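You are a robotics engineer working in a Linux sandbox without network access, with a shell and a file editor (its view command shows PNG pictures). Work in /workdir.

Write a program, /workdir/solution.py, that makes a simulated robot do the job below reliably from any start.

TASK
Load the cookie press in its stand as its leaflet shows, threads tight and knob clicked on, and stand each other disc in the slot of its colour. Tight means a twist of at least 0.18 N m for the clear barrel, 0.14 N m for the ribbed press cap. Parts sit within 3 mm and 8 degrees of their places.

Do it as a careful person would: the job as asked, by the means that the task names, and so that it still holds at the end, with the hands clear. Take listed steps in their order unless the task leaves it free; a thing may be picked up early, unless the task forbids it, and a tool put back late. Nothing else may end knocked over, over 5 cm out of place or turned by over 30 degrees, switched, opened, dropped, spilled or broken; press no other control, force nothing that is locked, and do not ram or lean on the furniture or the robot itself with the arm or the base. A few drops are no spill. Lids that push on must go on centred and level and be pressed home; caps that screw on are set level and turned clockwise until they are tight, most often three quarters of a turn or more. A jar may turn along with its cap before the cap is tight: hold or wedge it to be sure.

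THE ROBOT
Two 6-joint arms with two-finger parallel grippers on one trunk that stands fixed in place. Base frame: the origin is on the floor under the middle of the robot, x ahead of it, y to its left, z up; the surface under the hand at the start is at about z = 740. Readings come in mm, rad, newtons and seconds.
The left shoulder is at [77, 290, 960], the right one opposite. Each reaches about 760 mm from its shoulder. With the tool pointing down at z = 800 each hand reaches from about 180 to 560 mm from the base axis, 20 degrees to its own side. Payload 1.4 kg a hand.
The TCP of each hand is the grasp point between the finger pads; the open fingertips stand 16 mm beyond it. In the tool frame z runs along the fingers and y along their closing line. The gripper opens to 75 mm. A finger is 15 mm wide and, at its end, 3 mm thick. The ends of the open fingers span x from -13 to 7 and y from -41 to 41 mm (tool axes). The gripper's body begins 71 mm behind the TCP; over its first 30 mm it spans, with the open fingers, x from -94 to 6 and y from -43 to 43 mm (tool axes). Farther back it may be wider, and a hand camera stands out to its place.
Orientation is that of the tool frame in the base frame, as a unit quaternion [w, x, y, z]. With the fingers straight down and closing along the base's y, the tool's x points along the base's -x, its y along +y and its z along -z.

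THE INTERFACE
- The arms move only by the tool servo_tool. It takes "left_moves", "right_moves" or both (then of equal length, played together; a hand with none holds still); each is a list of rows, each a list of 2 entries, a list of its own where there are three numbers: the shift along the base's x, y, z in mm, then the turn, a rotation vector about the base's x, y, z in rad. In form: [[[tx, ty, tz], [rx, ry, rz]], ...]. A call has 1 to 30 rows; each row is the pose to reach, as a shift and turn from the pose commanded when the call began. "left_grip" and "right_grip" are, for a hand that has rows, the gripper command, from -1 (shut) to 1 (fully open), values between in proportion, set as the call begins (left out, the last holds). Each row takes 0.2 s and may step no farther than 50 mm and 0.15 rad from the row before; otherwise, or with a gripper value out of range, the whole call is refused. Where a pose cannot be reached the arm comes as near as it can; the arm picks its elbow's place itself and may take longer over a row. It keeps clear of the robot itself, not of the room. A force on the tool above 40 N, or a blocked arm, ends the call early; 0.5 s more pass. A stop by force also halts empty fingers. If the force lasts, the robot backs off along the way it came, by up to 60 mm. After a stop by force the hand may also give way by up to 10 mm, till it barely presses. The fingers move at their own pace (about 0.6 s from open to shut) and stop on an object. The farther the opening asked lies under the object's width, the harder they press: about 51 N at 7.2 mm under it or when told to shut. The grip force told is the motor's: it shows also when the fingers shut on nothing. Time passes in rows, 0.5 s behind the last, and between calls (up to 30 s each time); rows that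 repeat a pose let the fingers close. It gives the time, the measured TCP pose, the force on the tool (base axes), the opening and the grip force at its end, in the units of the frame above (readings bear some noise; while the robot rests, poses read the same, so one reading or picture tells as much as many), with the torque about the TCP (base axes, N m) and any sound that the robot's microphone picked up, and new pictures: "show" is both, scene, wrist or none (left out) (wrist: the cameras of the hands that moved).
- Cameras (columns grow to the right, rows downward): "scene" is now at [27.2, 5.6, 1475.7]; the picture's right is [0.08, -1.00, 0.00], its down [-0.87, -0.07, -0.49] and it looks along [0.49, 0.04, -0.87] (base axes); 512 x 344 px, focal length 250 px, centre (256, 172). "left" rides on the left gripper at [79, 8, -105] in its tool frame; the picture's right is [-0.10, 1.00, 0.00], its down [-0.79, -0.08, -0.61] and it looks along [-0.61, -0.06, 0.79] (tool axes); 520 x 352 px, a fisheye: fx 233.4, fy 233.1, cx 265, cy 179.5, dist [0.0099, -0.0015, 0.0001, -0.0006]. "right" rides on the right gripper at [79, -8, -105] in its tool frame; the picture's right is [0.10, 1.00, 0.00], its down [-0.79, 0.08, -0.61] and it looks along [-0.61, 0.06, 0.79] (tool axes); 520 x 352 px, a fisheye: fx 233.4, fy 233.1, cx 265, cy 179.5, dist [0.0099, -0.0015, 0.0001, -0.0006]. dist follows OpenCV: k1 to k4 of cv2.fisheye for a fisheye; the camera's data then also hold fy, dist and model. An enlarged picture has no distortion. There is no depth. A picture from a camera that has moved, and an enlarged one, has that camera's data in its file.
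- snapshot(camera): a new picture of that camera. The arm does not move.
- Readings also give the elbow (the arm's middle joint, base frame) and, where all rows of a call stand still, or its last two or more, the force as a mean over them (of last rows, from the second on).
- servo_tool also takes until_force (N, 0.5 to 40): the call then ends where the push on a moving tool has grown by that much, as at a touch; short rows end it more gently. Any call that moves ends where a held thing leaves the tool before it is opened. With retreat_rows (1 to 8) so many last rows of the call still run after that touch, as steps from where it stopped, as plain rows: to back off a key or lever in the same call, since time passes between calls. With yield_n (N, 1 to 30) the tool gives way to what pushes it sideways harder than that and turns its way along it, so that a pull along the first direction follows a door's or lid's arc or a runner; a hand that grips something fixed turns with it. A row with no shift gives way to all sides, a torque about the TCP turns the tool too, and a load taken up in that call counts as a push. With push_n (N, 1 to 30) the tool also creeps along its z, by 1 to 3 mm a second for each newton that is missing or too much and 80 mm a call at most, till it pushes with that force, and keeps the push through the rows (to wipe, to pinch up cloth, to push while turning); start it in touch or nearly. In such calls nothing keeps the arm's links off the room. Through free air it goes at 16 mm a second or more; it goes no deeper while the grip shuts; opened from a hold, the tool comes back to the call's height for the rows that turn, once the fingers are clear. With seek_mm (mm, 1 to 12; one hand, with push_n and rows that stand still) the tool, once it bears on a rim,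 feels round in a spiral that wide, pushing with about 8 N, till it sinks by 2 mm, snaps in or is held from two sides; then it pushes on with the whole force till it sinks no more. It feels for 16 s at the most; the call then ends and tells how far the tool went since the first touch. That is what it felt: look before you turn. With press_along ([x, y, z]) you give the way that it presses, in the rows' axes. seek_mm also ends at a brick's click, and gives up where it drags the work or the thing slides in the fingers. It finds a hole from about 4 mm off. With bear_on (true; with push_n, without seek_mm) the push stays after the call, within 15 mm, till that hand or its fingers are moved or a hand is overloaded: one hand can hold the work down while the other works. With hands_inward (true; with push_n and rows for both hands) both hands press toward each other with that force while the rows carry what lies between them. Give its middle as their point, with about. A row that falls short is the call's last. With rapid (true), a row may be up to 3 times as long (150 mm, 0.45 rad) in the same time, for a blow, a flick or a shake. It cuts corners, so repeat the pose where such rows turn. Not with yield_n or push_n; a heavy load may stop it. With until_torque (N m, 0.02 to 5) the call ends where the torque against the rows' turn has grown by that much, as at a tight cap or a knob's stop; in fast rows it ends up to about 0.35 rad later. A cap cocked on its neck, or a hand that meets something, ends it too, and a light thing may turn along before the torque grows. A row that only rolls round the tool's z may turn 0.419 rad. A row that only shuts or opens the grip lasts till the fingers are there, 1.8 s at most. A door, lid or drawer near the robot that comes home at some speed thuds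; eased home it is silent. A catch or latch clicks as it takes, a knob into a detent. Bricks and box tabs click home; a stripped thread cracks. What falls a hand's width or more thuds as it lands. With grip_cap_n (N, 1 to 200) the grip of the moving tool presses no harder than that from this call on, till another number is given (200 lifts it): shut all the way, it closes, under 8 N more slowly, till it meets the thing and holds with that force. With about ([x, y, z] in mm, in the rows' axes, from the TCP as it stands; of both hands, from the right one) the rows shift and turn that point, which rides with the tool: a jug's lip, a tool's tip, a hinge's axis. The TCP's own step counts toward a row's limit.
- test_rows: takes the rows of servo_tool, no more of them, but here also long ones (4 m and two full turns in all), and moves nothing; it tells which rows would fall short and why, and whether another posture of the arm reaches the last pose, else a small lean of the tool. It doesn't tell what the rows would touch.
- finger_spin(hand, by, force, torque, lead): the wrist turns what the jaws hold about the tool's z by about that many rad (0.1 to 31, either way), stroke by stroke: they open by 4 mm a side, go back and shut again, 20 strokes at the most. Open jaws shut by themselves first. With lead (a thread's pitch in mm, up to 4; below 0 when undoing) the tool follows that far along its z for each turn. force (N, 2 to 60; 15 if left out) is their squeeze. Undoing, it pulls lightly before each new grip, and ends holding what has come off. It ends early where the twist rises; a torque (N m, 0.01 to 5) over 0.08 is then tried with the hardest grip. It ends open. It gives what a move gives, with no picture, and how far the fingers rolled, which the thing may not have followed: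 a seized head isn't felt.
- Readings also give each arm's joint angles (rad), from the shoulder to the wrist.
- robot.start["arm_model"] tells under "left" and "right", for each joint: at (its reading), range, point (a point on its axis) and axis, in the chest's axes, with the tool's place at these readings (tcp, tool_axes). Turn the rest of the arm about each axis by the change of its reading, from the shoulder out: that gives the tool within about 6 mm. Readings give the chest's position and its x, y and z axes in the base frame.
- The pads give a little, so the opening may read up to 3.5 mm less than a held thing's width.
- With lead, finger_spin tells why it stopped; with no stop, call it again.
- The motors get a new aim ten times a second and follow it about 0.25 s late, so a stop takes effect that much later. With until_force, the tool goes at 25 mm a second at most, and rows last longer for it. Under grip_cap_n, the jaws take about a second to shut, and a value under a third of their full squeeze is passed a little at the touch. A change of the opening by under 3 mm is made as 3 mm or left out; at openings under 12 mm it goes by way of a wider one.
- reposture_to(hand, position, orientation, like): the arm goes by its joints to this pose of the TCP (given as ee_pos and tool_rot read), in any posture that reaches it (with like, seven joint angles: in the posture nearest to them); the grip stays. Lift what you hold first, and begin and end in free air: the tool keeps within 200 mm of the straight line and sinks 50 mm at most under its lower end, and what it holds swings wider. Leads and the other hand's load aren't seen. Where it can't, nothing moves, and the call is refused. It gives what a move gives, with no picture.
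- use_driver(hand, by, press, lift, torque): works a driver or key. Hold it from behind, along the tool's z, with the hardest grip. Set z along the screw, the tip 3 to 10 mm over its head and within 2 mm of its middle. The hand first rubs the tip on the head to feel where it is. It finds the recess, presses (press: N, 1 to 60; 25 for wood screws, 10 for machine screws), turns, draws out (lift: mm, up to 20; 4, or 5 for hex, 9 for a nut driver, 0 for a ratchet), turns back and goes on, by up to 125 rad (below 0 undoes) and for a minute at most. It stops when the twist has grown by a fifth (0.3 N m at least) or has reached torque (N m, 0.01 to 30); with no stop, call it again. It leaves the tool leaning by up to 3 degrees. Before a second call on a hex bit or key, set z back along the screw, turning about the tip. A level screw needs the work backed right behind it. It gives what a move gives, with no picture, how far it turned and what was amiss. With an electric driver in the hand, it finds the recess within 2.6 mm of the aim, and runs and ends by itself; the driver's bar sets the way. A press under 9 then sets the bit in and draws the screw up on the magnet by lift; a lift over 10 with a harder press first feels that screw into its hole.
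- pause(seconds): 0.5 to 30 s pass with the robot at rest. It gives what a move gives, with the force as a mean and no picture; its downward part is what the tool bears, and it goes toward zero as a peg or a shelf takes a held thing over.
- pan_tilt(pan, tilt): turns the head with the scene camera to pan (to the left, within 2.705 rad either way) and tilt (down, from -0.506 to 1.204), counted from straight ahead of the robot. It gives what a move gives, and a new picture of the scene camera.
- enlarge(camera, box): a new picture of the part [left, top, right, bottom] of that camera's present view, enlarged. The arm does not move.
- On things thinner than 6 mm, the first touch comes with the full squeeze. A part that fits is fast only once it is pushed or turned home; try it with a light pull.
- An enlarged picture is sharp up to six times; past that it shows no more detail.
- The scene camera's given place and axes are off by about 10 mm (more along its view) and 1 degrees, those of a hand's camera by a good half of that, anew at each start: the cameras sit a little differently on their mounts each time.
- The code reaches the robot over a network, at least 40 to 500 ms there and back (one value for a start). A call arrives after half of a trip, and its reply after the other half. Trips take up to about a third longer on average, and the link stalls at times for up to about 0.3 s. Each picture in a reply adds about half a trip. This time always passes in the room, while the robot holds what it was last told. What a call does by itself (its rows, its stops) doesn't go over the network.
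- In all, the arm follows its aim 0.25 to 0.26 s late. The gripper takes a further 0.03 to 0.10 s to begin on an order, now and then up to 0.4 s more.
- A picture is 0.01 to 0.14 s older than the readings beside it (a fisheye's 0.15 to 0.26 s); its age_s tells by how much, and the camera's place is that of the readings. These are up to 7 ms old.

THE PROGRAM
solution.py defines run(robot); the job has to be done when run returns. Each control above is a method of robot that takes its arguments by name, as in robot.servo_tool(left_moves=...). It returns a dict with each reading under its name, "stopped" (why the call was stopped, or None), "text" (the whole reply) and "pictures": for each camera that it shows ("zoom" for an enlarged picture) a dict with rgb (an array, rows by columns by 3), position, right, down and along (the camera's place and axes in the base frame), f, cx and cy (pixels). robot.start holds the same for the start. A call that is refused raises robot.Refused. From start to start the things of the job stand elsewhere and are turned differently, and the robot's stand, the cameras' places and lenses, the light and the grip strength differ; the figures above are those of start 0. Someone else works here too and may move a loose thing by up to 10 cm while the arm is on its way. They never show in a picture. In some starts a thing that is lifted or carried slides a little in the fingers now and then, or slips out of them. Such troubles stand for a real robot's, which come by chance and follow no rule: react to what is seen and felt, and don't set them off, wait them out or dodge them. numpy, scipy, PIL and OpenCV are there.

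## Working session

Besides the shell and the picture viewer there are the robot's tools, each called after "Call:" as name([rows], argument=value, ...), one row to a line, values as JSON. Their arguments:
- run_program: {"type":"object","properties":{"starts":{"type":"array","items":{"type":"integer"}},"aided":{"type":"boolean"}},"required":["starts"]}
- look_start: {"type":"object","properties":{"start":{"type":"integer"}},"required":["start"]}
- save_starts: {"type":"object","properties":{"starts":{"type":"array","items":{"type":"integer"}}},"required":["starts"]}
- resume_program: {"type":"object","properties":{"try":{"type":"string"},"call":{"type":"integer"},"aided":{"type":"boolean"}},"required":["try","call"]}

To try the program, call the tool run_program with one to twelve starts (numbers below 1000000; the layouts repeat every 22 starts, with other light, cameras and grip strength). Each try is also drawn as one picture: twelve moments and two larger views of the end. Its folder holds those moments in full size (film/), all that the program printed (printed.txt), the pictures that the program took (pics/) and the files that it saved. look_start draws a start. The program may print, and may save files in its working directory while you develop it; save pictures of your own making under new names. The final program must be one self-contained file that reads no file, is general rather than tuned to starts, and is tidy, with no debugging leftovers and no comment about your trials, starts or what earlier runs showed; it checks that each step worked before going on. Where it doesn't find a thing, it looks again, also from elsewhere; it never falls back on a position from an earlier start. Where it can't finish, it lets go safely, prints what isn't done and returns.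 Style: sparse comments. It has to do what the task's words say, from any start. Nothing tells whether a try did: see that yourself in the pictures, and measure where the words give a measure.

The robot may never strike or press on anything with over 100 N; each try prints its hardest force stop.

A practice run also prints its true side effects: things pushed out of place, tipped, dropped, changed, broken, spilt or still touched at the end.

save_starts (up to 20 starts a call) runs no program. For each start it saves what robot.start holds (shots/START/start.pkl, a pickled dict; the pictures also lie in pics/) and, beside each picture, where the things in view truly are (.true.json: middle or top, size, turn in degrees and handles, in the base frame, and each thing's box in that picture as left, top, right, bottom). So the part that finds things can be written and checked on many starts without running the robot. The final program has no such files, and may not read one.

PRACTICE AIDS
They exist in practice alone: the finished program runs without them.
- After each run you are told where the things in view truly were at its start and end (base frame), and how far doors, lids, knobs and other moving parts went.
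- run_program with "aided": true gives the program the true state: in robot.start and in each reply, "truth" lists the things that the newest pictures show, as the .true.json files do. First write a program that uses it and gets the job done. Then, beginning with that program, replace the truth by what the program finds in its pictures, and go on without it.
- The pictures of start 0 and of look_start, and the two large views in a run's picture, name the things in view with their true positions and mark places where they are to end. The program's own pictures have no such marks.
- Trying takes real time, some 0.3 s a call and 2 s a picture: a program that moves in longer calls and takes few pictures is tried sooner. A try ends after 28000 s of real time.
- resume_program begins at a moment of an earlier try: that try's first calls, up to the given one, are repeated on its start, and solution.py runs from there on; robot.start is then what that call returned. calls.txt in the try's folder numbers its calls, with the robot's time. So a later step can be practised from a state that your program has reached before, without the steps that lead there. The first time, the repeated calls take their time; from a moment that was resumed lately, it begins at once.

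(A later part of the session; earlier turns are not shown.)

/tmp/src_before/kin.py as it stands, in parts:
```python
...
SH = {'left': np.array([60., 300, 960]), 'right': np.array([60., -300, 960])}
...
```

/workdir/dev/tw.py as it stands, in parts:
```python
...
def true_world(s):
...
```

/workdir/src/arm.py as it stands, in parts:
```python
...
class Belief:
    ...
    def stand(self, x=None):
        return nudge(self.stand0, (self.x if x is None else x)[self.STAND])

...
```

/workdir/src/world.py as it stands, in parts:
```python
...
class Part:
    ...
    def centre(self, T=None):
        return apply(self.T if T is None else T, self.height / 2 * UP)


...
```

```bash
cd /workdir && cat src/shape.py src/fit.py && cat dev/devjob.py dev/rec.py dev/brief.py dev/events.py dev/sub.py dev/tw.py dev/sv4.py dev/refit.py dev/mont.py
```

```text
from fit import *

BLUE = np.array([-0.3, 0, 1.2])
OLIVE = np.array([-1.4, 2.2, -0.8])


class Shape:
    """Edges and hiding solids of a part, about its upright z axis with the origin in its foot."""

    def __init__(self):
        self.fixed, self.creases, self.walls, self.solids = [], [], [], []

    def crease(self, E, n1, n2, inner=BRIGHT, weight=0.6):
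        """An edge between two faces: an outline where only one is seen, a fold where both are."""
        faces = [np.broadcast_to(np.asarray(n, float), (len(E), 3)) for n in (n1, n2)]
        self.creases.append((E, *faces, inner, weight))

    def rim(self, r, z, colour, side=(1, 0), top=(0, 1), inner=BRIGHT, weight=0.6, n=48):
        u = spokes(n)
        self.crease(circle(r, z, colour, n), u * side[0] + UP * side[1], u * top[0] + UP * top[1], inner, weight)

    def edges(self, eye):
        rows = list(self.fixed) + [flanks(r, z0, z1, eye, c, n) for r, z0, z1, c, n in self.walls]
        for E, n1, n2, inner, weight in self.creases:
            E = E.copy()
            a, b = (((eye - E[:, :3]) * n).sum(1) > 0 for n in (n1, n2))
            E[a != b, 6:9] = (n1 + n2)[a != b]
            E[a & b, 6:9] = (n1 - n2)[a & b]
            E[a & b, 9:12] = inner
            E[:, 12] *= np.where(a & b, weight, a | b)
            rows.append(E)
        return np.vstack(rows)


class Group:
    def __init__(self, members):
        self.members = members
        self.solids = [s for shape, T in members for s in placed(T, shape.solids)]

    def edges(self, eye):
        return np.vstack([moved(T, shape.edges(apply(inv(T), eye))) for shape, T in self.members])


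def box_sides(shape, corners, z0, z1, colour, n, inner=BRIGHT, weight=0.6, foot=0.5):
    c = np.asarray(corners, float)[:, :2]
    c = np.c_[c, np.zeros(len(c))]
    normals = np.cross(np.roll(c, -1, 0) - c, UP)
    normals /= np.linalg.norm(normals, axis=1, keepdims=True)
    for i, (a, b) in enumerate(zip(c, np.roll(c, -1, 0))):
        shape.crease(line(a + z1 * UP, b + z1 * UP, normals[i], colour, n), normals[i], UP, inner, weight)
        if foot:
            shape.crease(line(a + z0 * UP, b + z0 * UP, normals[i], colour, n, foot), normals[i], -UP, inner, weight)
            shape.crease(line(a + z0 * UP, a + z1 * UP, normals[i], colour, 4), normals[i], normals[i - 1], ANY, 0.3)


def ring_shape(flats=56.5, h=21., bore=24.6, ledge=6.5, hole=19.4):
    s = Shape()
    box_sides(s, hexagon(flats, 0), 0, h, RED, 8, weight=1.0)
    u = spokes(48)
    s.crease(circle(bore, h, ANY), -u, UP, BRIGHT, 1.0)
    s.fixed.append(circle(hole, ledge, ANY, 24, weight=0.3))
    a, b = spokes(12, np.pi / 6), spokes(12, np.pi / 3)
    outer = np.where(np.arange(12) % 2, flats / 2, flats / np.sqrt(3))[:, None] * a * 0.985
    inner = a * (bore + 1.2)
    s.solids = [prism([outer[i - 1], outer[i], inner[i], inner[i - 1]], 0.3, h - 0.3) for i in range(12)]
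    return s


def disc_shape(colour, r=24., h=3., c=0.6):
    s = Shape()
    s.rim(r - c, h, colour, (1, 1), weight=0.4)
    s.rim(r, h - c, colour, (1, 0), (1, 1), weight=0)
    s.rim(r, c, colour, (1, 0), (1, -1), weight=0)
    s.rim(r - c, 0, colour, (1, -1), (0, -1), weight=0)
    s.solids = [drum(r - 1.2, 0.4, h - 0.4)]
    return s


def cap_shape(r=29.05, h=17., c=2., hole=6.45):
    s = Shape()
    s.rim(r - c, h, RED, (1, 1), inner=ANY, weight=0.4)
    s.rim(r, h - c, RED, (1, 0), (1, 1))
    s.rim(r, 0, RED, (1, 0), (0, -1), ANY)
    s.walls.append((r, 0, h - c, RED, 4))
    s.fixed.append(circle(hole, h, -RED, 16))
    s.solids = [drum(r - 2.5, 0.3, h - 0.5)]
    return s


def knob_shape(r=18.7, z0=14.1, z1=23.0, stem=11.4):
    s = Shape()
    s.rim(r, z1, DARK, (1, 0), (0.45, 1), weight=0.7)
    s.rim(r, z0, DARK, (1, 0), (0, -1), ANY)
    s.rim(stem, 0, DARK, (1, 0), (0, -1), ANY, n=32)
    s.walls += [(r, z0, z1, DARK, 4), (stem, 0, z0, DARK, 5)]
    s.solids = [drum(r - 0.4, z0 + 0.3, z1 - 0.3)]
    return s


def dough_shape(r=19.5, h=50., c=2.5):
    s = Shape()
    s.rim(r - c, h, OLIVE, (1, 1), weight=0.7)
    s.rim(r, h - c, OLIVE, (1, 0), (1, 1), weight=0.2)
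    s.rim(r, c, OLIVE, (1, 0), (1, -1), weight=0)
    s.rim(r - c, 0, OLIVE, (1, -1), (0, -1), ANY)
    s.walls.append((r, c, h - c, OLIVE, 14))
    return s


def piston_shape(r=20., foot=6.6, rod=6., neck=67., tip=4., h=78.):
    s = Shape()
    s.rim(r, foot, BLUE, weight=0.5)
    s.rim(r, 0, BLUE, (1, 0), (0, -1), ANY)
    s.walls += [(r, 0, foot, BLUE, 3), (rod, foot, neck, ANY, 16), (tip, neck + 1, h - 1, ANY, 5)]
    s.rim(rod, neck, ANY, (1, 0), (1, 1), ANY, n=16)
    s.rim(tip, h - 1, ANY, (1, 0), (1, 1), ANY, n=16)
    s.solids = [drum(rod - 0.2, foot, neck - 0.3), drum(tip - 0.2, neck, h - 1.3)]
    return s


def barrel_shape(r=24., bore=21., h=95.):
    s = Shape()
    s.rim(r, h, BLUE, inner=ANY, weight=0.4)
    s.rim(r, 0, BLUE, (1, 0), (0, -1), ANY, 0.4)
    s.fixed += [circle(bore, z, ANY, 32, weight=0.4) for z in (0, h)]
    s.walls += [(r, 10, h - 10, BLUE, 18), (bore, 10, h - 10, BLUE, 10)]
    return s


def barrel_outline(r=24., h=95.):
    """What shows of the clear barrel where it lies on the table."""
    s = Shape()
    s.rim(r, h, BLUE, weight=0)
    s.rim(r, 0, BLUE, (1, 0), (0, -1), weight=0)
    s.walls.append((r - 1.7, 8, h - 8, BLUE, 18))
    return s


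def finger_shape(width, xf=5., xb=-6., zt=15.6, x1=-21.3, z1=1., x2=-49., z2=-34., toe=2.34, t0=2.82, x3=5.1, z3=-11.1, t3=6.54,
                 x4=5.3, t4=15.06, gap=-0.12):
    s = Shape()
    for k in (-1, 1):
        def at(x, t, z):
            return [x, k * (width / 2 + gap + t + toe * (zt - z) / 60), z]
        s.fixed += [line(at(xb, 0, zt), at(x1, 0, z1), [-1, 0, 1], DARK, 10),
                    line(at(x1, 0, z1), at(x2, 0, z2), [-1, 0, 1], DARK, 10),
                    line(at(xf, 0, zt), at(xb, 0, zt), [0, 0, 1], DARK, 6),
                    line(at(xf, 0, zt), at(xf, t0, zt), [0, 0, 1], DARK, 3),
                    line(at(xf, t0, zt), at(x3, t3, z3), [0, k, 0], DARK, 10),
                    line(at(x3, t3, z3), at(x4, t4, -34), [0, k, 0], DARK, 10)]
    return s


def rectangle(a, b, at=(0, 0)):
    return np.array([[-a, -b, 0], [a, -b, 0], [a, b, 0], [-a, b, 0]], float) + [*at, 0]


DECK, SOCKET = 22.0, np.array([-85.05, 0.0, 22.0])
SLOTS = 5.05 + 35.04 * np.arange(4)


def stand_shape():
    s = Shape()
    s.fixed = [outline(hexagon(68.3, 30, SOCKET[:2]), BRIGHT, 10), outline(hexagon(56.85, 30, SOCKET[:2]), DARK, 10)]
    for x, colour in zip(SLOTS, (WARM, RED, COOL, WARM)):
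        s.fixed.append(circle(10.1, DECK, colour, 16, (x, -36)))
        s.fixed += [line([x + 2.6 * k, -22.7, DECK], [x + 2.6 * k, 22.7, DECK], [k, 0, 0], DARK, 6, 0.4)
                    for k in (-1, 1)]
    box_sides(s, rectangle(140, 48), 0, DECK, COOL, 14, weight=0.4, foot=0)
    inner, outer = (hexagon(flats, 0, SOCKET[:2]) for flats in (57.8, 67.4))
    s.solids = [prism([outer[i - 1], outer[i], inner[i], inner[i - 1]], DECK - 1, 29.7) for i in range(6)]
    s.solids.append(prism(rectangle(139, 47), 0, DECK - 0.4))
    return s


def finger_blocks(width):
    """What the hand hides, a little enlarged, in the tool frame."""
    tip = [(7, -1, 17.5), (-8, -1, 17.5), (7, 4.5, 17.5), (-8, 4.5, 17.5)]
    knee = [(7, -0.5, -11), (-33, -0.5, -11), (7, 9, -11), (-33, 9, -11)]
    root = [(8, 0, -72), (-84, 0, -72), (8, 36, -72), (-84, 36, -72)]
    blocks = [solid([(x, k * (width / 2 + t), z) for x, t, z in part])
              for k in (-1, 1) for part in (tip + knee, knee + root)]
    return blocks + [prism(rectangle(55, 85, (-45, 0)), -150, -61)]
from cam import *
from scipy.spatial import ConvexHull, cKDTree

# colour directions in which the inner side of an edge stands out
BRIGHT = np.array([1, 1, 1]) / 1.7
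DARK = -BRIGHT
RED = np.array([1, -2, 1]) / 2.0
GREEN = -RED
WARM = np.array([1, 0, -1]) / 1.2
COOL = -WARM
ANY = np.zeros(3)


def edge(P, along, out, colour, weight=1.0):
    """Rows of: point, tangent, outward direction, colour direction, weight."""
    P = np.atleast_2d(P)
    return np.hstack([P] + [np.broadcast_to(np.asarray(a, float), (len(P), k))
                            for a, k in ((along, 3), (out, 3), (colour, 3), (weight, 1))])


def line(a, b, out, colour, n=8, weight=1.0):
    a, b = np.asarray(a, float), np.asarray(b, float)
    t = np.linspace(0.08, 0.92, n)[:, None]
    return edge(a + t * (b - a), (b - a) / np.linalg.norm(b - a), out, colour, weight)


def outline(corners, colour, n=8, weight=1.0):
    c = np.asarray(corners, float)
    return np.vstack([line(a, b, np.cross(b - a, UP) / np.linalg.norm(b - a), colour, n, weight)
                      for a, b in zip(c, np.roll(c, -1, 0))])


def spokes(n, start=0.0):
    a = start + np.arange(n) * 2 * np.pi / n
    return np.stack([np.cos(a), np.sin(a), 0 * a], 1)


def circle(r, z, colour, n=48, at=(0, 0), weight=1.0):
    u = spokes(n)
    return edge(r * u + [*at, z], np.cross(UP, u), u, colour, weight)


def hexagon(flats, z, at=(0, 0)):
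    return spokes(6, np.pi / 6) * flats / np.sqrt(3) + [*at, z]


def flanks(r, z0, z1, eye, colour, n=10, weight=1.0):
    """The two outlines of an upright cylinder as seen from eye."""
    d = max(np.hypot(*eye[:2]), r * 1.001)
    rows = []
    for s in (-1, 1):
        u = spokes(1, np.arctan2(eye[1], eye[0]) + s * np.arccos(r / d))[0]
        rows.append(line(r * u + z0 * UP, r * u + z1 * UP, u, colour, n, weight))
    return np.vstack(rows)


def moved(T, E):
    R = T[:3, :3]
    return np.hstack([apply(T, E[:, :3]), E[:, 3:6] @ R.T, E[:, 6:9] @ R.T, E[:, 9:]])


def solid(points):
    return np.unique(ConvexHull(points).equations.round(5), axis=0)


def prism(corners, z0, z1):
    return solid(np.array([[c[0], c[1], z] for c in corners for z in (z0, z1)]))


def drum(r, z0, z1):
    return prism(spokes(20) * r, z0, z1)


def placed(T, solids):
    return [s @ inv(T) for s in solids]


def hidden(P, eye, solids):
    out = np.zeros(len(P), bool)
    for s in solids:
        a = s[:, :3] @ eye + s[:, 3]
        b = (P - eye) @ s[:, :3].T
        t = -a / np.where(np.abs(b) < 1e-9, 1e-9, b)
        enter = np.where(b < 0, t, 0).max(1)
        leave = np.where(b >= 0, t, 1).min(1)
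        out |= np.maximum(enter, 0) < np.minimum(leave, 1)
    return out


def in_picture(view, T, E, blocks):
    """The edges of a part at T that the view can see, with their pixels and pixel normals."""
    eye = view.T[:3, 3]
    C = inv(view.T) @ T
    Pc = apply(C, E[:, :3])
    uv = view.lens(Pc)
    ok = (uv > 3).all(1) & (uv < [view.w - 4, view.h - 4]).all(1) & (Pc[:, 2] > 0.5 * np.linalg.norm(Pc, axis=1))
    ok[ok] = ~hidden(apply(T, E[ok, :3]), eye, blocks)
    E, Pc, uv = E[ok], Pc[ok], uv[ok]
    d = view.lens(Pc + 0.2 * E[:, 3:6] @ C[:3, :3].T) - uv
    n = np.stack([d[:, 1], -d[:, 0]], 1) / (np.linalg.norm(d, axis=1, keepdims=True) + 1e-9)
    n *= np.sign(((view.lens(Pc + 0.2 * E[:, 6:9] @ C[:3, :3].T) - uv) * n).sum(1, keepdims=True) + 1e-12)
    return E, uv, n


def smooth(view, sigma, evened=False):
    """The blurred picture; evened, an edge in the shade counts nearly as much as in the light."""
    key = round(sigma, 1), evened
    store = view.__dict__.setdefault('blurred', {})
    if key not in store:
        image = cv2.GaussianBlur(view.rgb.astype(np.float32), (0, 0), key[0])
        store[key] = 22 * np.sqrt(image + 6) if evened else image
    return store[key]


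def sample(image, uv):
    flat = uv.reshape(-1, 2).astype(np.float32)
    pad = -len(flat) % 256
    grid = np.vstack([flat, np.zeros((pad, 2), np.float32)]).reshape(-1, 256, 2)
    got = cv2.remap(image, grid, None, cv2.INTER_LINEAR, borderMode=cv2.BORDER_REPLICATE)
    return got.reshape(len(flat) + pad, -1)[:len(flat)].reshape(*uv.shape[:-1], -1)


def contrast(step, colour):
    """How well a colour step, inside less outside, suits each edge."""
    free = ~colour.any(-1)
    return np.where(free, np.linalg.norm(step, axis=-1) * 0.7, (step * colour).sum(-1))


def match(view, E, uv, n, reach):
    """Offset in pixels along each normal to the likeliest edge, and that edge's strength."""
    half = 3 if view.f > 600 else 2
    s = np.arange(-2 * np.ceil(reach) - half - 1, 2 * np.ceil(reach) + half + 2) / 2
    profile = sample(smooth(view, 0.3 * half if reach < 6 else 1.2, True), uv[:, None] + s[:, None] * n[:, None])
    g = contrast(profile[:, :-2 * half] - profile[:, 2 * half:], E[:, None, 9:12])
    s = s[half:-half]
    peak = (g[:, 1:-1] >= g[:, :-2]) & (g[:, 1:-1] > g[:, 2:])
    merit = np.where(peak, np.sqrt(np.maximum(g[:, 1:-1], 0)) * np.exp(-(s[1:-1] / reach)**2), 0)
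    k = merit.argmax(1) + 1
    a, b, c = (g[np.arange(len(g)), k + j] for j in (-1, 0, 1))
    shift = np.clip(0.5 * (a - c) / np.minimum(a - 2 * b + c, -1e-6), -1, 1)
    return s[k] + 0.5 * shift, np.where(merit.max(1) > 0, b, 0)


def nudge(T, x):
    """T shifted by x[:3] and turned by x[3:] about its own origin, both in the outer frame."""
    return pose(T[:3, 3] + x[:3], rot(x[3:]) @ T[:3, :3])


def between(A, B):
    return np.r_[B[:3, 3] - A[:3, 3], rotvec(B[:3, :3] @ A[:3, :3].T)]


def spread(xy, z, tilt, yaw):
    return np.diag(np.array([xy, xy, z, *np.radians([tilt, tilt, yaw])])**2)


class Fix:
    def __init__(self, T, cov, support, count, rms):
        self.T, self.cov, self.support, self.count, self.rms = T, cov, support, count, rms


def visible(shape, view, T, blocks):
    eye = apply(inv(T), view.T[:3, 3])
    E = shape.edges(eye)
    E = E[E[:, 12] > 0]
    return in_picture(view, T, E[~hidden(E[:, :3], eye, shape.solids)], blocks)


def refine(shape, views, T, prior, blocks=(), reaches=(4, 2.5, 1.5, 1.0, 0.6, 0.6), guess=None, plain=False):
    """Fits a part's edges to pictures. reaches are search widths in mm; prior is the covariance about guess."""
    guess = T if guess is None else guess
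    info0 = np.linalg.inv(prior)
    fix = Fix(T, prior, 0.0, 0, 9.0)
    for reach in reaches:
        J, r, w, scale = [], [], [], []
        for v in views:
            E, uv, n = visible(shape, v, T, blocks)
            if len(E) < 4:
                continue
            P = apply(T, E[:, :3])
            per_mm = v.f / np.median(np.linalg.norm(P - v.T[:3, 3], axis=1))
            width = max(reach * per_mm, 1.6)
            if reach < 0.7 or plain:
                E[:, 9:12] = ANY
            off, strength = match(v, E, uv, n, width)
            G = np.stack([((v.px(P + 0.1 * a) - uv) * n).sum(1) * 10 for a in np.eye(3)], 1)
            J.append(np.hstack([G, np.cross(P - T[:3, 3], G)]))
            r.append(off)
            w.append(E[:, 12] * np.clip((strength - 3) / 12, 0, 1))
            scale.append(np.full(len(E), width * 0.3))
        if not J:
            return fix
        J, r, w, scale = map(np.concatenate, (J, r, w, scale))
        x = np.zeros(6)
        for _ in range(6):
            e = (r - J @ x) / scale
            k = w / (1 + e * e)**2 / scale**2 * 0.25
            info = J.T @ (J * k[:, None]) + info0
            x = np.linalg.solve(info, J.T @ (k * r) + info0 @ between(T, guess))
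        T = nudge(T, x)
        good = (np.abs(e) < 1.5) & (w > 0.2)
        fix = Fix(T, np.linalg.inv(info), good.mean(), int(good.sum()),
                  float(np.sqrt(np.mean((e * scale)[good]**2))) if good.any() else 9.0)
    return fix


def slide(shape, view, T, radius, blocks=(), keep=3, plain=False):
    """Poses, shifted across the line of sight by up to radius mm, at which the part's edges suit the picture best."""
    E, uv, n = visible(shape, view, T, blocks)
    if len(E) < 8:
        return []
    pick = np.linspace(0, len(E) - 1, min(len(E), 160)).astype(int)
    E, n = E[pick], n[pick]
    P = apply(T, E[:, :3])
    sight = P.mean(0) - view.T[:3, 3]
    depth = np.linalg.norm(sight)
    a = np.cross(sight, view.T[:3, 1])
    a /= np.linalg.norm(a)
    b = np.cross(sight / depth, a)
    step = max(radius / 14, 1.2 * depth / view.f)
    grid = np.arange(-np.ceil(radius / step), np.ceil(radius / step) + 1) * step
    shifts = grid[:, None, None] * a + grid[None, :, None] * b
    uv = view.px(P + shifts[:, :, None])
    width = step * view.f / depth
    image = smooth(view, 0.6 * width, True)
    g = contrast(sample(image, uv - width * n) - sample(image, uv + width * n), E[:, 9:12] * (not plain))
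    score = (np.tanh(g / 30) @ E[:, 12] / E[:, 12].sum()).astype(np.float32)
    tops = np.argwhere(score >= cv2.dilate(score, np.ones((5, 5))))
    tops = sorted(tops, key=lambda i: -score[tuple(i)])[:keep]
    return [(float(score[tuple(i)]), pose(shifts[tuple(i)]) @ T) for i in tops]
import sys;sys.path[:0]=['/workdir/src','/workdir/dev']
from job import *
from rec import Rec
from bundle import crop
import pickle,glob,os,time,traceback
from PIL import Image
def fmt(w):
    if isinstance(w,np.ndarray) and w.shape==(6,): return '[%.1f %.1f %.1f|%.1f %.1f %.1f]'%(*w[:3],*np.degrees(w[3:]))
    if isinstance(w,np.ndarray): return str(w.round(1).tolist())
    if isinstance(w,(float,np.floating)): return '%.2f'%w
    return str(w)[:330]
SKIP={'lag','radius','height','robot','belief','world','survey','arms','parts','shape','grips','points','body','planes','cover','likes','stand_shape','holder_shape','sheets','load','reply','lens','log','k','force','stand_points','lodgers','pockets','taken','flip'}
class Dev(Job):
    def __init__(s,robot):
        super().__init__(robot);s.log=open('notes.txt','w');s.k=0;os.makedirs('fits',exist_ok=True)
    def note(s,*w,fix=None,shape=None,view=None,blocks=(),was=None,prior=None,arm=None):
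        t=f'{s.robot.n:3d} {s.robot.time:5.0f} '+' '.join(map(fmt,w))
        if fix is not None:
            t+=f' sup {fix.support:.2f}/{fix.count} '+fmt(between(was,fix.T));s.k+=1
            Image.fromarray(crop(view,shape,fix.T,blocks)).save(f'fits/{s.robot.n:03d}_{s.k}_{w[0].replace(" ","_")}.jpg',quality=88)
            with open('fits.pkl','ab') as f: pickle.dump((s.robot.n,w[0],{k:v for k,v in view.__dict__.items() if k!='blurred'},fix.T,was,blocks,dict(prior=prior,cov=fix.cov,support=fix.support,x=s.belief.x.copy(),arm=arm and {k:np.copy(getattr(arm,k)) for k in('side','q','way','bend','mount','width','command')})),f)
        print(t,file=s.log,flush=True)
    def objects(s): return [s,s.belief,s.world,s.survey,*s.arms,*s.world.parts.values()]
    def save(s,label):
        st=[{k:v for k,v in o.__dict__.items() if k not in SKIP} for o in s.objects()]
        loads=[a.load and (a.load[0].name,a.load[1],a.load[0].grips.index(s.taken.grip),s.taken.like) for a in s.arms]
        pickle.dump((st,loads,s.robot.n,[{k:p.name for k,p in d.items()} for d in (s.world.lodgers,s.world.pockets)]),open(f'state_{s.robot.n:03d}_{s.robot.time:.1f}.pkl','wb'));s.note('== save',label)
    def restore(s,f):
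        data,loads,n,lodgers=pickle.load(open(f,'rb'))
        for o,d in zip(s.objects(),data): o.__dict__.update({k:v for k,v in d.items() if k not in SKIP})
        for a,l in zip(s.arms,loads):
            a.load=l and (s.world.parts[l[0]],l[1])
            if l: s.taken=Option(0,a,a.load[0].grips[l[2]],l[3])
        s.world.lodgers,s.world.pockets=({k:s.world.parts[p] for k,p in d.items()} for d in lodgers)
        s.robot.n=n;s.note('restored',f)
def make(robot,cls=None,state=None):
    """A job for a fresh start, or for a resumed one."""
    r=Rec(robot);t=robot.start['time_s']
    if t==0: return (cls or Dev)(r),False
    st=os.getcwd().split('start')[-1]
    fs=[f for f in glob.glob(f'/workdir/runs/*_start{st}/state_*.pkl') if -.1<t-float(f[:-4].split('_')[-1])<1.6]
    now=robot.start
    fs=[f for f in sorted(fs) if np.abs(pickle.load(open(f,'rb'))[0][4]['read'][:3,3]-now['left_ee_pos']).max()<3]
    first=[d for d in sorted(glob.glob(f'/workdir/runs/*_start{st}/log.pkl')) if os.path.getsize(d)>1e5 and pickle.load(open(d,'rb'))[2]['time_s']==0][-1]
    r.start=pickle.load(open(first,'rb'))[2]
    j=(cls or Dev)(r);j.restore(state or fs[-1])
    for a in j.arms: a.take(now)
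    return j,True
def offline(run,n=None):
    """The job as saved in a run, at the last save up to call n."""
    from rec import load
    d=glob.glob('/workdir/runs/'+run)[-1];log=load(d)
    class R: start=log[0][2];n=0;time=0
    cwd=os.getcwd();os.makedirs('/tmp/off',exist_ok=True);os.chdir('/tmp/off');j=Dev(R)
    j.restore([f for f in sorted(glob.glob(d+'/state_*')) if n is None or int(f.split('_')[-2])<=n][-1]);os.chdir(cwd)
    return j,log
import pickle,os
class Rec:
    """Wraps the robot and stores every call and reply."""
    def __init__(s,robot):
        s._r=robot;s.start=robot.start;s.Refused=robot.Refused;s.n=0;s.time=robot.start['time_s'];s.tag=None
        s._f=open('log.pkl','wb');pickle.dump(('start',{},robot.start,None),s._f);s._f.flush()
    def __getattr__(s,name):
        f=getattr(s._r,name)
        def call(**kw):
            s.n+=1;r=f(**kw);s.time=r.get('time_s',s.time)
            pickle.dump((name,kw,r,s.tag),s._f);s._f.flush();s.tag=None
            return r
        return call
def load(d):
    out=[]
    with open(d+'/log.pkl','rb') as f:
        while True:
            try: out.append(pickle.load(f))
            except EOFError: return out
import sys,glob,re
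SH={'nozzle ring':'ring','tree disc':'tree','clear barrel':'barrel','dough log':'dough','press cap':'cap','palm knob':'knob',' disc':''}
for d in sorted(g for p in sys.argv[1:] for g in glob.glob('/workdir/runs/'+p)):
    out=[];pecks=0
    for l in open(d+'/notes.txt'):
        for a,b in SH.items(): l=l.replace(a,b)
        w=l.split();n=w[0];k=w[2];m=re.search(r'sup (\S+)/(\d+) (\[.*\])',l)
        if k=='plan': out.append(f'\n {n} '+' '.join(w[3:5])[:len(w[3])+2]+w[6]+(' >' if w[9:]!=['None','None'] else ''));pecks=0
        elif k=='poised': pecks+=1
        elif k=='seated': out.append(f'x{pecks} ok {m[1]} {m[3]}')
        elif k in('TROUBLE','CRASH','DONE'): out.append(f'{n}:'+' '.join(w[2:])[:90])
        elif m and float(m[1])<0.5: out.append(f'({n} {k} {m[1]}/{m[2]})')
    print(d.split('/')[-1],' '.join(out))
import sys,glob,numpy as np
from rec import load
for d in sorted(g for p in sys.argv[1:] for g in glob.glob('/workdir/runs/'+p)):
    last={};touched={}
    for i,(k,kw,r,t) in enumerate(load(d)):
        if r.get('stopped') and 'torque' not in r['stopped']: print(d[-11:],i,r['stopped'][:70])
        if 'heard' in r.get('text','') and 'snap' not in r['text']: print(d[-11:],i,[l for l in r['text'].split('\n') if 'heard' in l])
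        tips=[np.array(r[s+'_ee_pos']) for s in('left','right') if s+'_ee_pos' in r]
        for n,(j,x) in last.items():
            if any(np.linalg.norm(p-x['centre'])<60 for p in tips): touched[n]=True
        for x in r.get('truth') or []:
            n=x['name']
            if n in last and not touched.get(n) and np.linalg.norm(np.subtract(x['centre'],last[n][1]['centre']))>4:
                j,o=last[n];print(d[-11:],j,i,n,o['centre'],o.get('yaw'),o.get('tilt'),'->',x['centre'],x.get('yaw'),x.get('tilt'))
            last[n]=i,x;touched[n]=any(np.linalg.norm(p-x['centre'])<90 for p in tips)
def sub(f,a,b):
    s=open(f).read();assert s.count(a)==1,(f,a[:60],s.count(a));open(f,'w').write(s.replace(a,b))
def swap(f,start,end,b):
    s=open(f).read();assert s.count(start)==1,(f,start,s.count(start));i=s.index(start);k=s.index(end,i+1) if end else len(s)
    open(f,'w').write(s[:i]+b+s[k:])
import sys;sys.path[:0]=['/workdir/src','/workdir/dev']
from plan import *
from truth import *
import pickle
def true_world(s):
    tr=truth(s);W=World(Belief());t=tr['slate press stand']
    W.belief.reset_stand(pose([*t['centre'][:2],TABLE],rz(np.radians(t['yaw']))))
    a,b=(np.array(tr[n]['centre']) for n in('heart disc','fish disc'));d=b-a
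    W.holder=pose([*((a+b)/2)[:2],TABLE],rz(np.arctan2(d[1],d[0])))
    for k,n in enumerate(['heart disc','shell disc','star disc','fish disc']): W.parts[n].T=W.holder@pocket(k);W.pockets[k]=W.parts[n]
    W.slots=dict(zip(HUES,range(4)))
        if n in HUES: continue
        t=tr[TN.get(n,n)];p.T=tpose(t,p.height)
        if abs(t['tilt']-90)<20: p.T=pose(t['centre'],rz(np.radians(t['yaw']))@ry(np.pi/2))@pose(-p.height/2*UP)
    W.table=cv2.convexHull(np.float32([[200,-500],[200,900],[800,900],[800,-500]]))
    if 'cookie press leaflet' in tr:
        t=tr['cookie press leaflet'];T=pose([*t['centre'][:2],TABLE],rz(np.radians(t['yaw']+(90 if abs(t['yaw']+90)<30 else 0))))@pose([-t['size'][1]/2 if abs(t['yaw']+90)<30 else -t['size'][0]/2,0,0])
        W.fixtures['leaflet']=apply(T,[(-6 + 152 * a, y, 262 * a) for a in np.linspace(0, 1, 22) for y in np.linspace(-215, 215, 30)])
    class R: start=pickle.load(open('/workdir/shots/0/start.pkl','rb'))
    return W,[Arm(R,k,W.belief) for k in('left','right')]
import sys;sys.path[:0]=['/workdir/src','/workdir/dev']
from job import *
from rec import load
import glob
def surveys(pat,first=True):
    for d in sorted(glob.glob('/workdir/runs/'+pat)):
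        log=load(d)
        for i,(k,kw,r,t) in enumerate(log):
            if k=='pan_tilt' and i+2<len(log) and log[i+2][0]=='enlarge':
                class R: start=log[0][2]
                j=Job(R);j.survey.pictures=[r['pictures']['scene']]+[log[i+a][2]['pictures']['zoom'] for a in (1,2)]
                tr={x['name']:x for a in (0,1,2) for x in log[i+a][2].get('truth') or []}
                yield d.split('/')[-1],i,j,tr
                if first: break
import sys,pickle,glob;sys.path[:0]=['/workdir/src','/workdir/dev']
from job import *
from devjob import fmt
from bundle import crop
from PIL import Image
def records(pat):
    for d in sorted(glob.glob('/workdir/runs/'+pat)):
        try: f=open(d+'/fits.pkl','rb')
        except FileNotFoundError: continue
        while True:
            try: n,name,vd,T,was,blocks,*more=pickle.load(f)
            except EOFError: break
            v=View.__new__(View);v.__dict__.update(vd)
            yield d.split('/')[-1],n,name,v,T,was,blocks,(more[0] if more else {})
P=make_parts()
import sys,glob
from PIL import Image, ImageDraw
def mont(fs,out,cols=3,scale=1):
    ims=[Image.open(f).convert('RGB') for f in fs]
    w=int(max(i.width for i in ims)*scale);h=int(max(i.height for i in ims)*scale)
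    rows=(len(ims)+cols-1)//cols
    M=Image.new('RGB',(w*min(cols,len(ims)),h*rows))
    for k,(i,f) in enumerate(zip(ims,fs)):
        i=i.resize((int(i.width*scale),int(i.height*scale)),Image.LANCZOS)
        ImageDraw.Draw(i).text((2,2),f.split('/')[-1][:-4],fill=(0,255,255))
        M.paste(i,((k%cols)*w,(k//cols)*h))
    M.save(out)
if __name__=='__main__':
    cols=int(sys.argv[1]);sc=float(sys.argv[2]);mont(sys.argv[3:],'/tmp/a.png',cols,sc)
```

```bash
cd /workdir && . dev/env && cat dev/truth.py && cat > /tmp/d.py <<'E'
from tw import *
for s in range(22):
    W,arms=true_world(s)
    print(s,' '.join('%s %3.0f,%4.0f(%3.0f)'%(n.split()[-1][:4],*p.centre()[:2],min(np.linalg.norm((p.centre()-SH[k])[:2]) for k in SH)) for n,p in W.parts.items() if n not in('star disc','shell disc','fish disc')),'stand',W.belief.stand()[:2,3].round())
E
python3 /tmp/d.py
```

```text
import json,numpy as np,os,glob
from rec import load
from kin import *
def truth(s):
    s%=22;f=f'/workdir/dev/truth_{s}.json'
    if os.path.exists(f): return json.load(open(f))
    seen={}
    for d in glob.glob(f'/workdir/runs/0[01][089]_start{s}'):
        for n,kw,r,t in load(d):
            for x in r.get('truth') or []: seen.setdefault(x['name'],x)
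    for c in ['scene','left','right']:
        for x in json.load(open(f'/workdir/shots/{s}/pics/000_{c}.true.json'))['things']: seen[x['name']]=x
    json.dump(seen,open(f,'w'));return seen
def tpose(t,h):
    R=rz(np.radians(t['yaw']))@rx(np.radians(t['tilt']));return pose(np.array(t['centre'])-R[:,2]*h/2,R)
TN={'dough log':'chilled dough log','piston':'press piston','press cap':'ribbed press cap','palm knob':'black palm knob','stand':'slate press stand','holder':'white disc holder'}
0 ring 344,  68(367) disc 421, 259(363) barr 548, 232(493) log 583,-228(528) pist 328,-226(278) cap 307,-130(300) knob 541,-138(508) disc 549,  49(550) stand [ 440. -141.]
1 ring 450, -41(468) disc 493,  98(478) barr 392, 191(349) log 440,-289(380) pist 525,-321(465) cap 708,-199(656) knob 567,-389(515) disc 564,-151(526) stand [618. 102.]
2 ring 632, -14(640) disc 419, 124(400) barr 507, 128(479) log 478,-300(418) pist 324,-203(281) cap 559,-388(507) knob 382,-283(322) disc 574, -94(554) stand [457. -82.]
3 ring 291, 251(236) disc 394, 386(345) barr 518, 286(458) log 488,-206(438) pist 335, 103(338) cap 312, -11(383) knob 380,-157(350) disc 591, 115(562) stand [459.  58.]
4 ring 547, 339(489) disc 298, 457(285) barr 423, 359(368) log 591,-206(539) pist 492,-167(452) cap 297, 101(309) knob 407, -55(425) disc 568, 196(519) stand [428. 141.]
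5 ring 280, 126(280) disc 270, 215(227) barr 553, 131(521) log 432,-299(372) pist 253,-225(207) cap 235, -43(311) knob 252,-412(222) disc 514, -26(530) stand [381. -48.]
6 ring 324, -14(389) disc 350, 206(305) barr 472, 122(449) log 320,-195(280) pist 341,-303(281) cap 477,-403(430) knob 616,-412(567) disc 572,-106(547) stand [ 448. -150.]
7 ring 273,  59(322) disc 369, 247(314) barr 572, 159(531) log 396,-309(336) pist 238,-211(199) cap 432,-159(398) knob 350,-186(312) disc 525,  42(532) stand [399.  39.]
8 ring 505, 122(479) disc 288, 109(297) barr 467, 206(418) log 416,-438(382) pist 331,-212(285) cap 288, -82(315) knob 497,-326(438) disc 523,  21(541) stand [402. -28.]
9 ring 515, 260(457) disc 425, 320(366) barr 338, 333(280) log 355,-310(295) pist 467,-130(441) cap 588,-275(529) knob 634,-126(600) disc 628, 112(598) stand [457.  56.]
10 ring 304, 357(251) disc 407, 366(353) barr 461, 241(405) log 588,-306(528) pist 263,-206(224) cap 276, -37(340) knob 441,-179(400) disc 526,  86(513) stand [410.  39.]
11 ring 571, 244(514) disc 389, 244(334) barr 399, 350(343) log 306,-340(249) pist 360,-190(320) cap 460,-227(407) knob 551,-262(492) disc 602,  60(593) stand [400. -14.]
12 ring 536, 163(495) disc 367, 222(317) barr 604,  39(603) log 428,-226(375) pist 587,-268(528) cap 465,-147(433) knob 305,-257(249) disc 476,  82(470) stand [343. -40.]
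13 ring 285, 311(225) disc 274, 199(237) barr 438, 252(381) log 466,-194(420) pist 610,-347(552) cap 267,-108(282) knob 291,-193(255) disc 546, -43(550) stand [421.  -9.]
14 ring 647, 366(591) disc 389, 336(331) barr 395, 177(357) log 525,   4(551) pist 574,-219(520) cap 608,  -9(620) knob 707,-280(647) disc 553, 186(506) stand [359. -54.]
15 ring 522, 163(482) disc 444, 370(390) barr 390, 223(339) log 457,-205(408) pist 349,-212(302) cap 285,  96(304) knob 608,-249(550) disc 510,  77(502) stand [405.  15.]
16 ring 572, 207(520) disc 325, 281(266) barr 470, 287(410) log 300,-304(240) pist 583,-154(543) cap 572,-293(512) knob 453,-354(397) disc 543,  25(556) stand [418. -34.]
17 ring 281,  72(318) disc 392, 339(334) barr 294, 237(242) log 222,-254(168) pist 294,-198(255) cap 450,-246(394) knob 297, -63(335) disc 542, 124(513) stand [414. -34.]
18 ring 315,  97(326) disc 331, 281(272) barr 516, 272(457) log 318,-231(267) pist 599,-262(540) cap 570,-184(523) knob 424,-240(369) disc 555,  12(573) stand [427. -10.]
19 ring 592,  27(598) disc 331, 100(337) barr 569, 155(529) log 317,-215(271) pist 548,-342(490) cap 530,-430(488) knob 331,-279(272) disc 589, -77(574) stand [ 453. -152.]
20 ring 317, 167(289) disc 363, 307(303) barr 577, 228(522) log 417,-264(359) pist 330,-202(287) cap 339, -21(395) knob 467,-328(408) disc 583,  17(595) stand [459. -78.]
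21 ring 222,  38(308) disc 236, 294(176) barr 461, 223(408) log 302,-203(261) pist 329, 192(290) cap 215,-195(187) knob 252, -87(287) disc 473, -41(488) stand [366. -14.]
```

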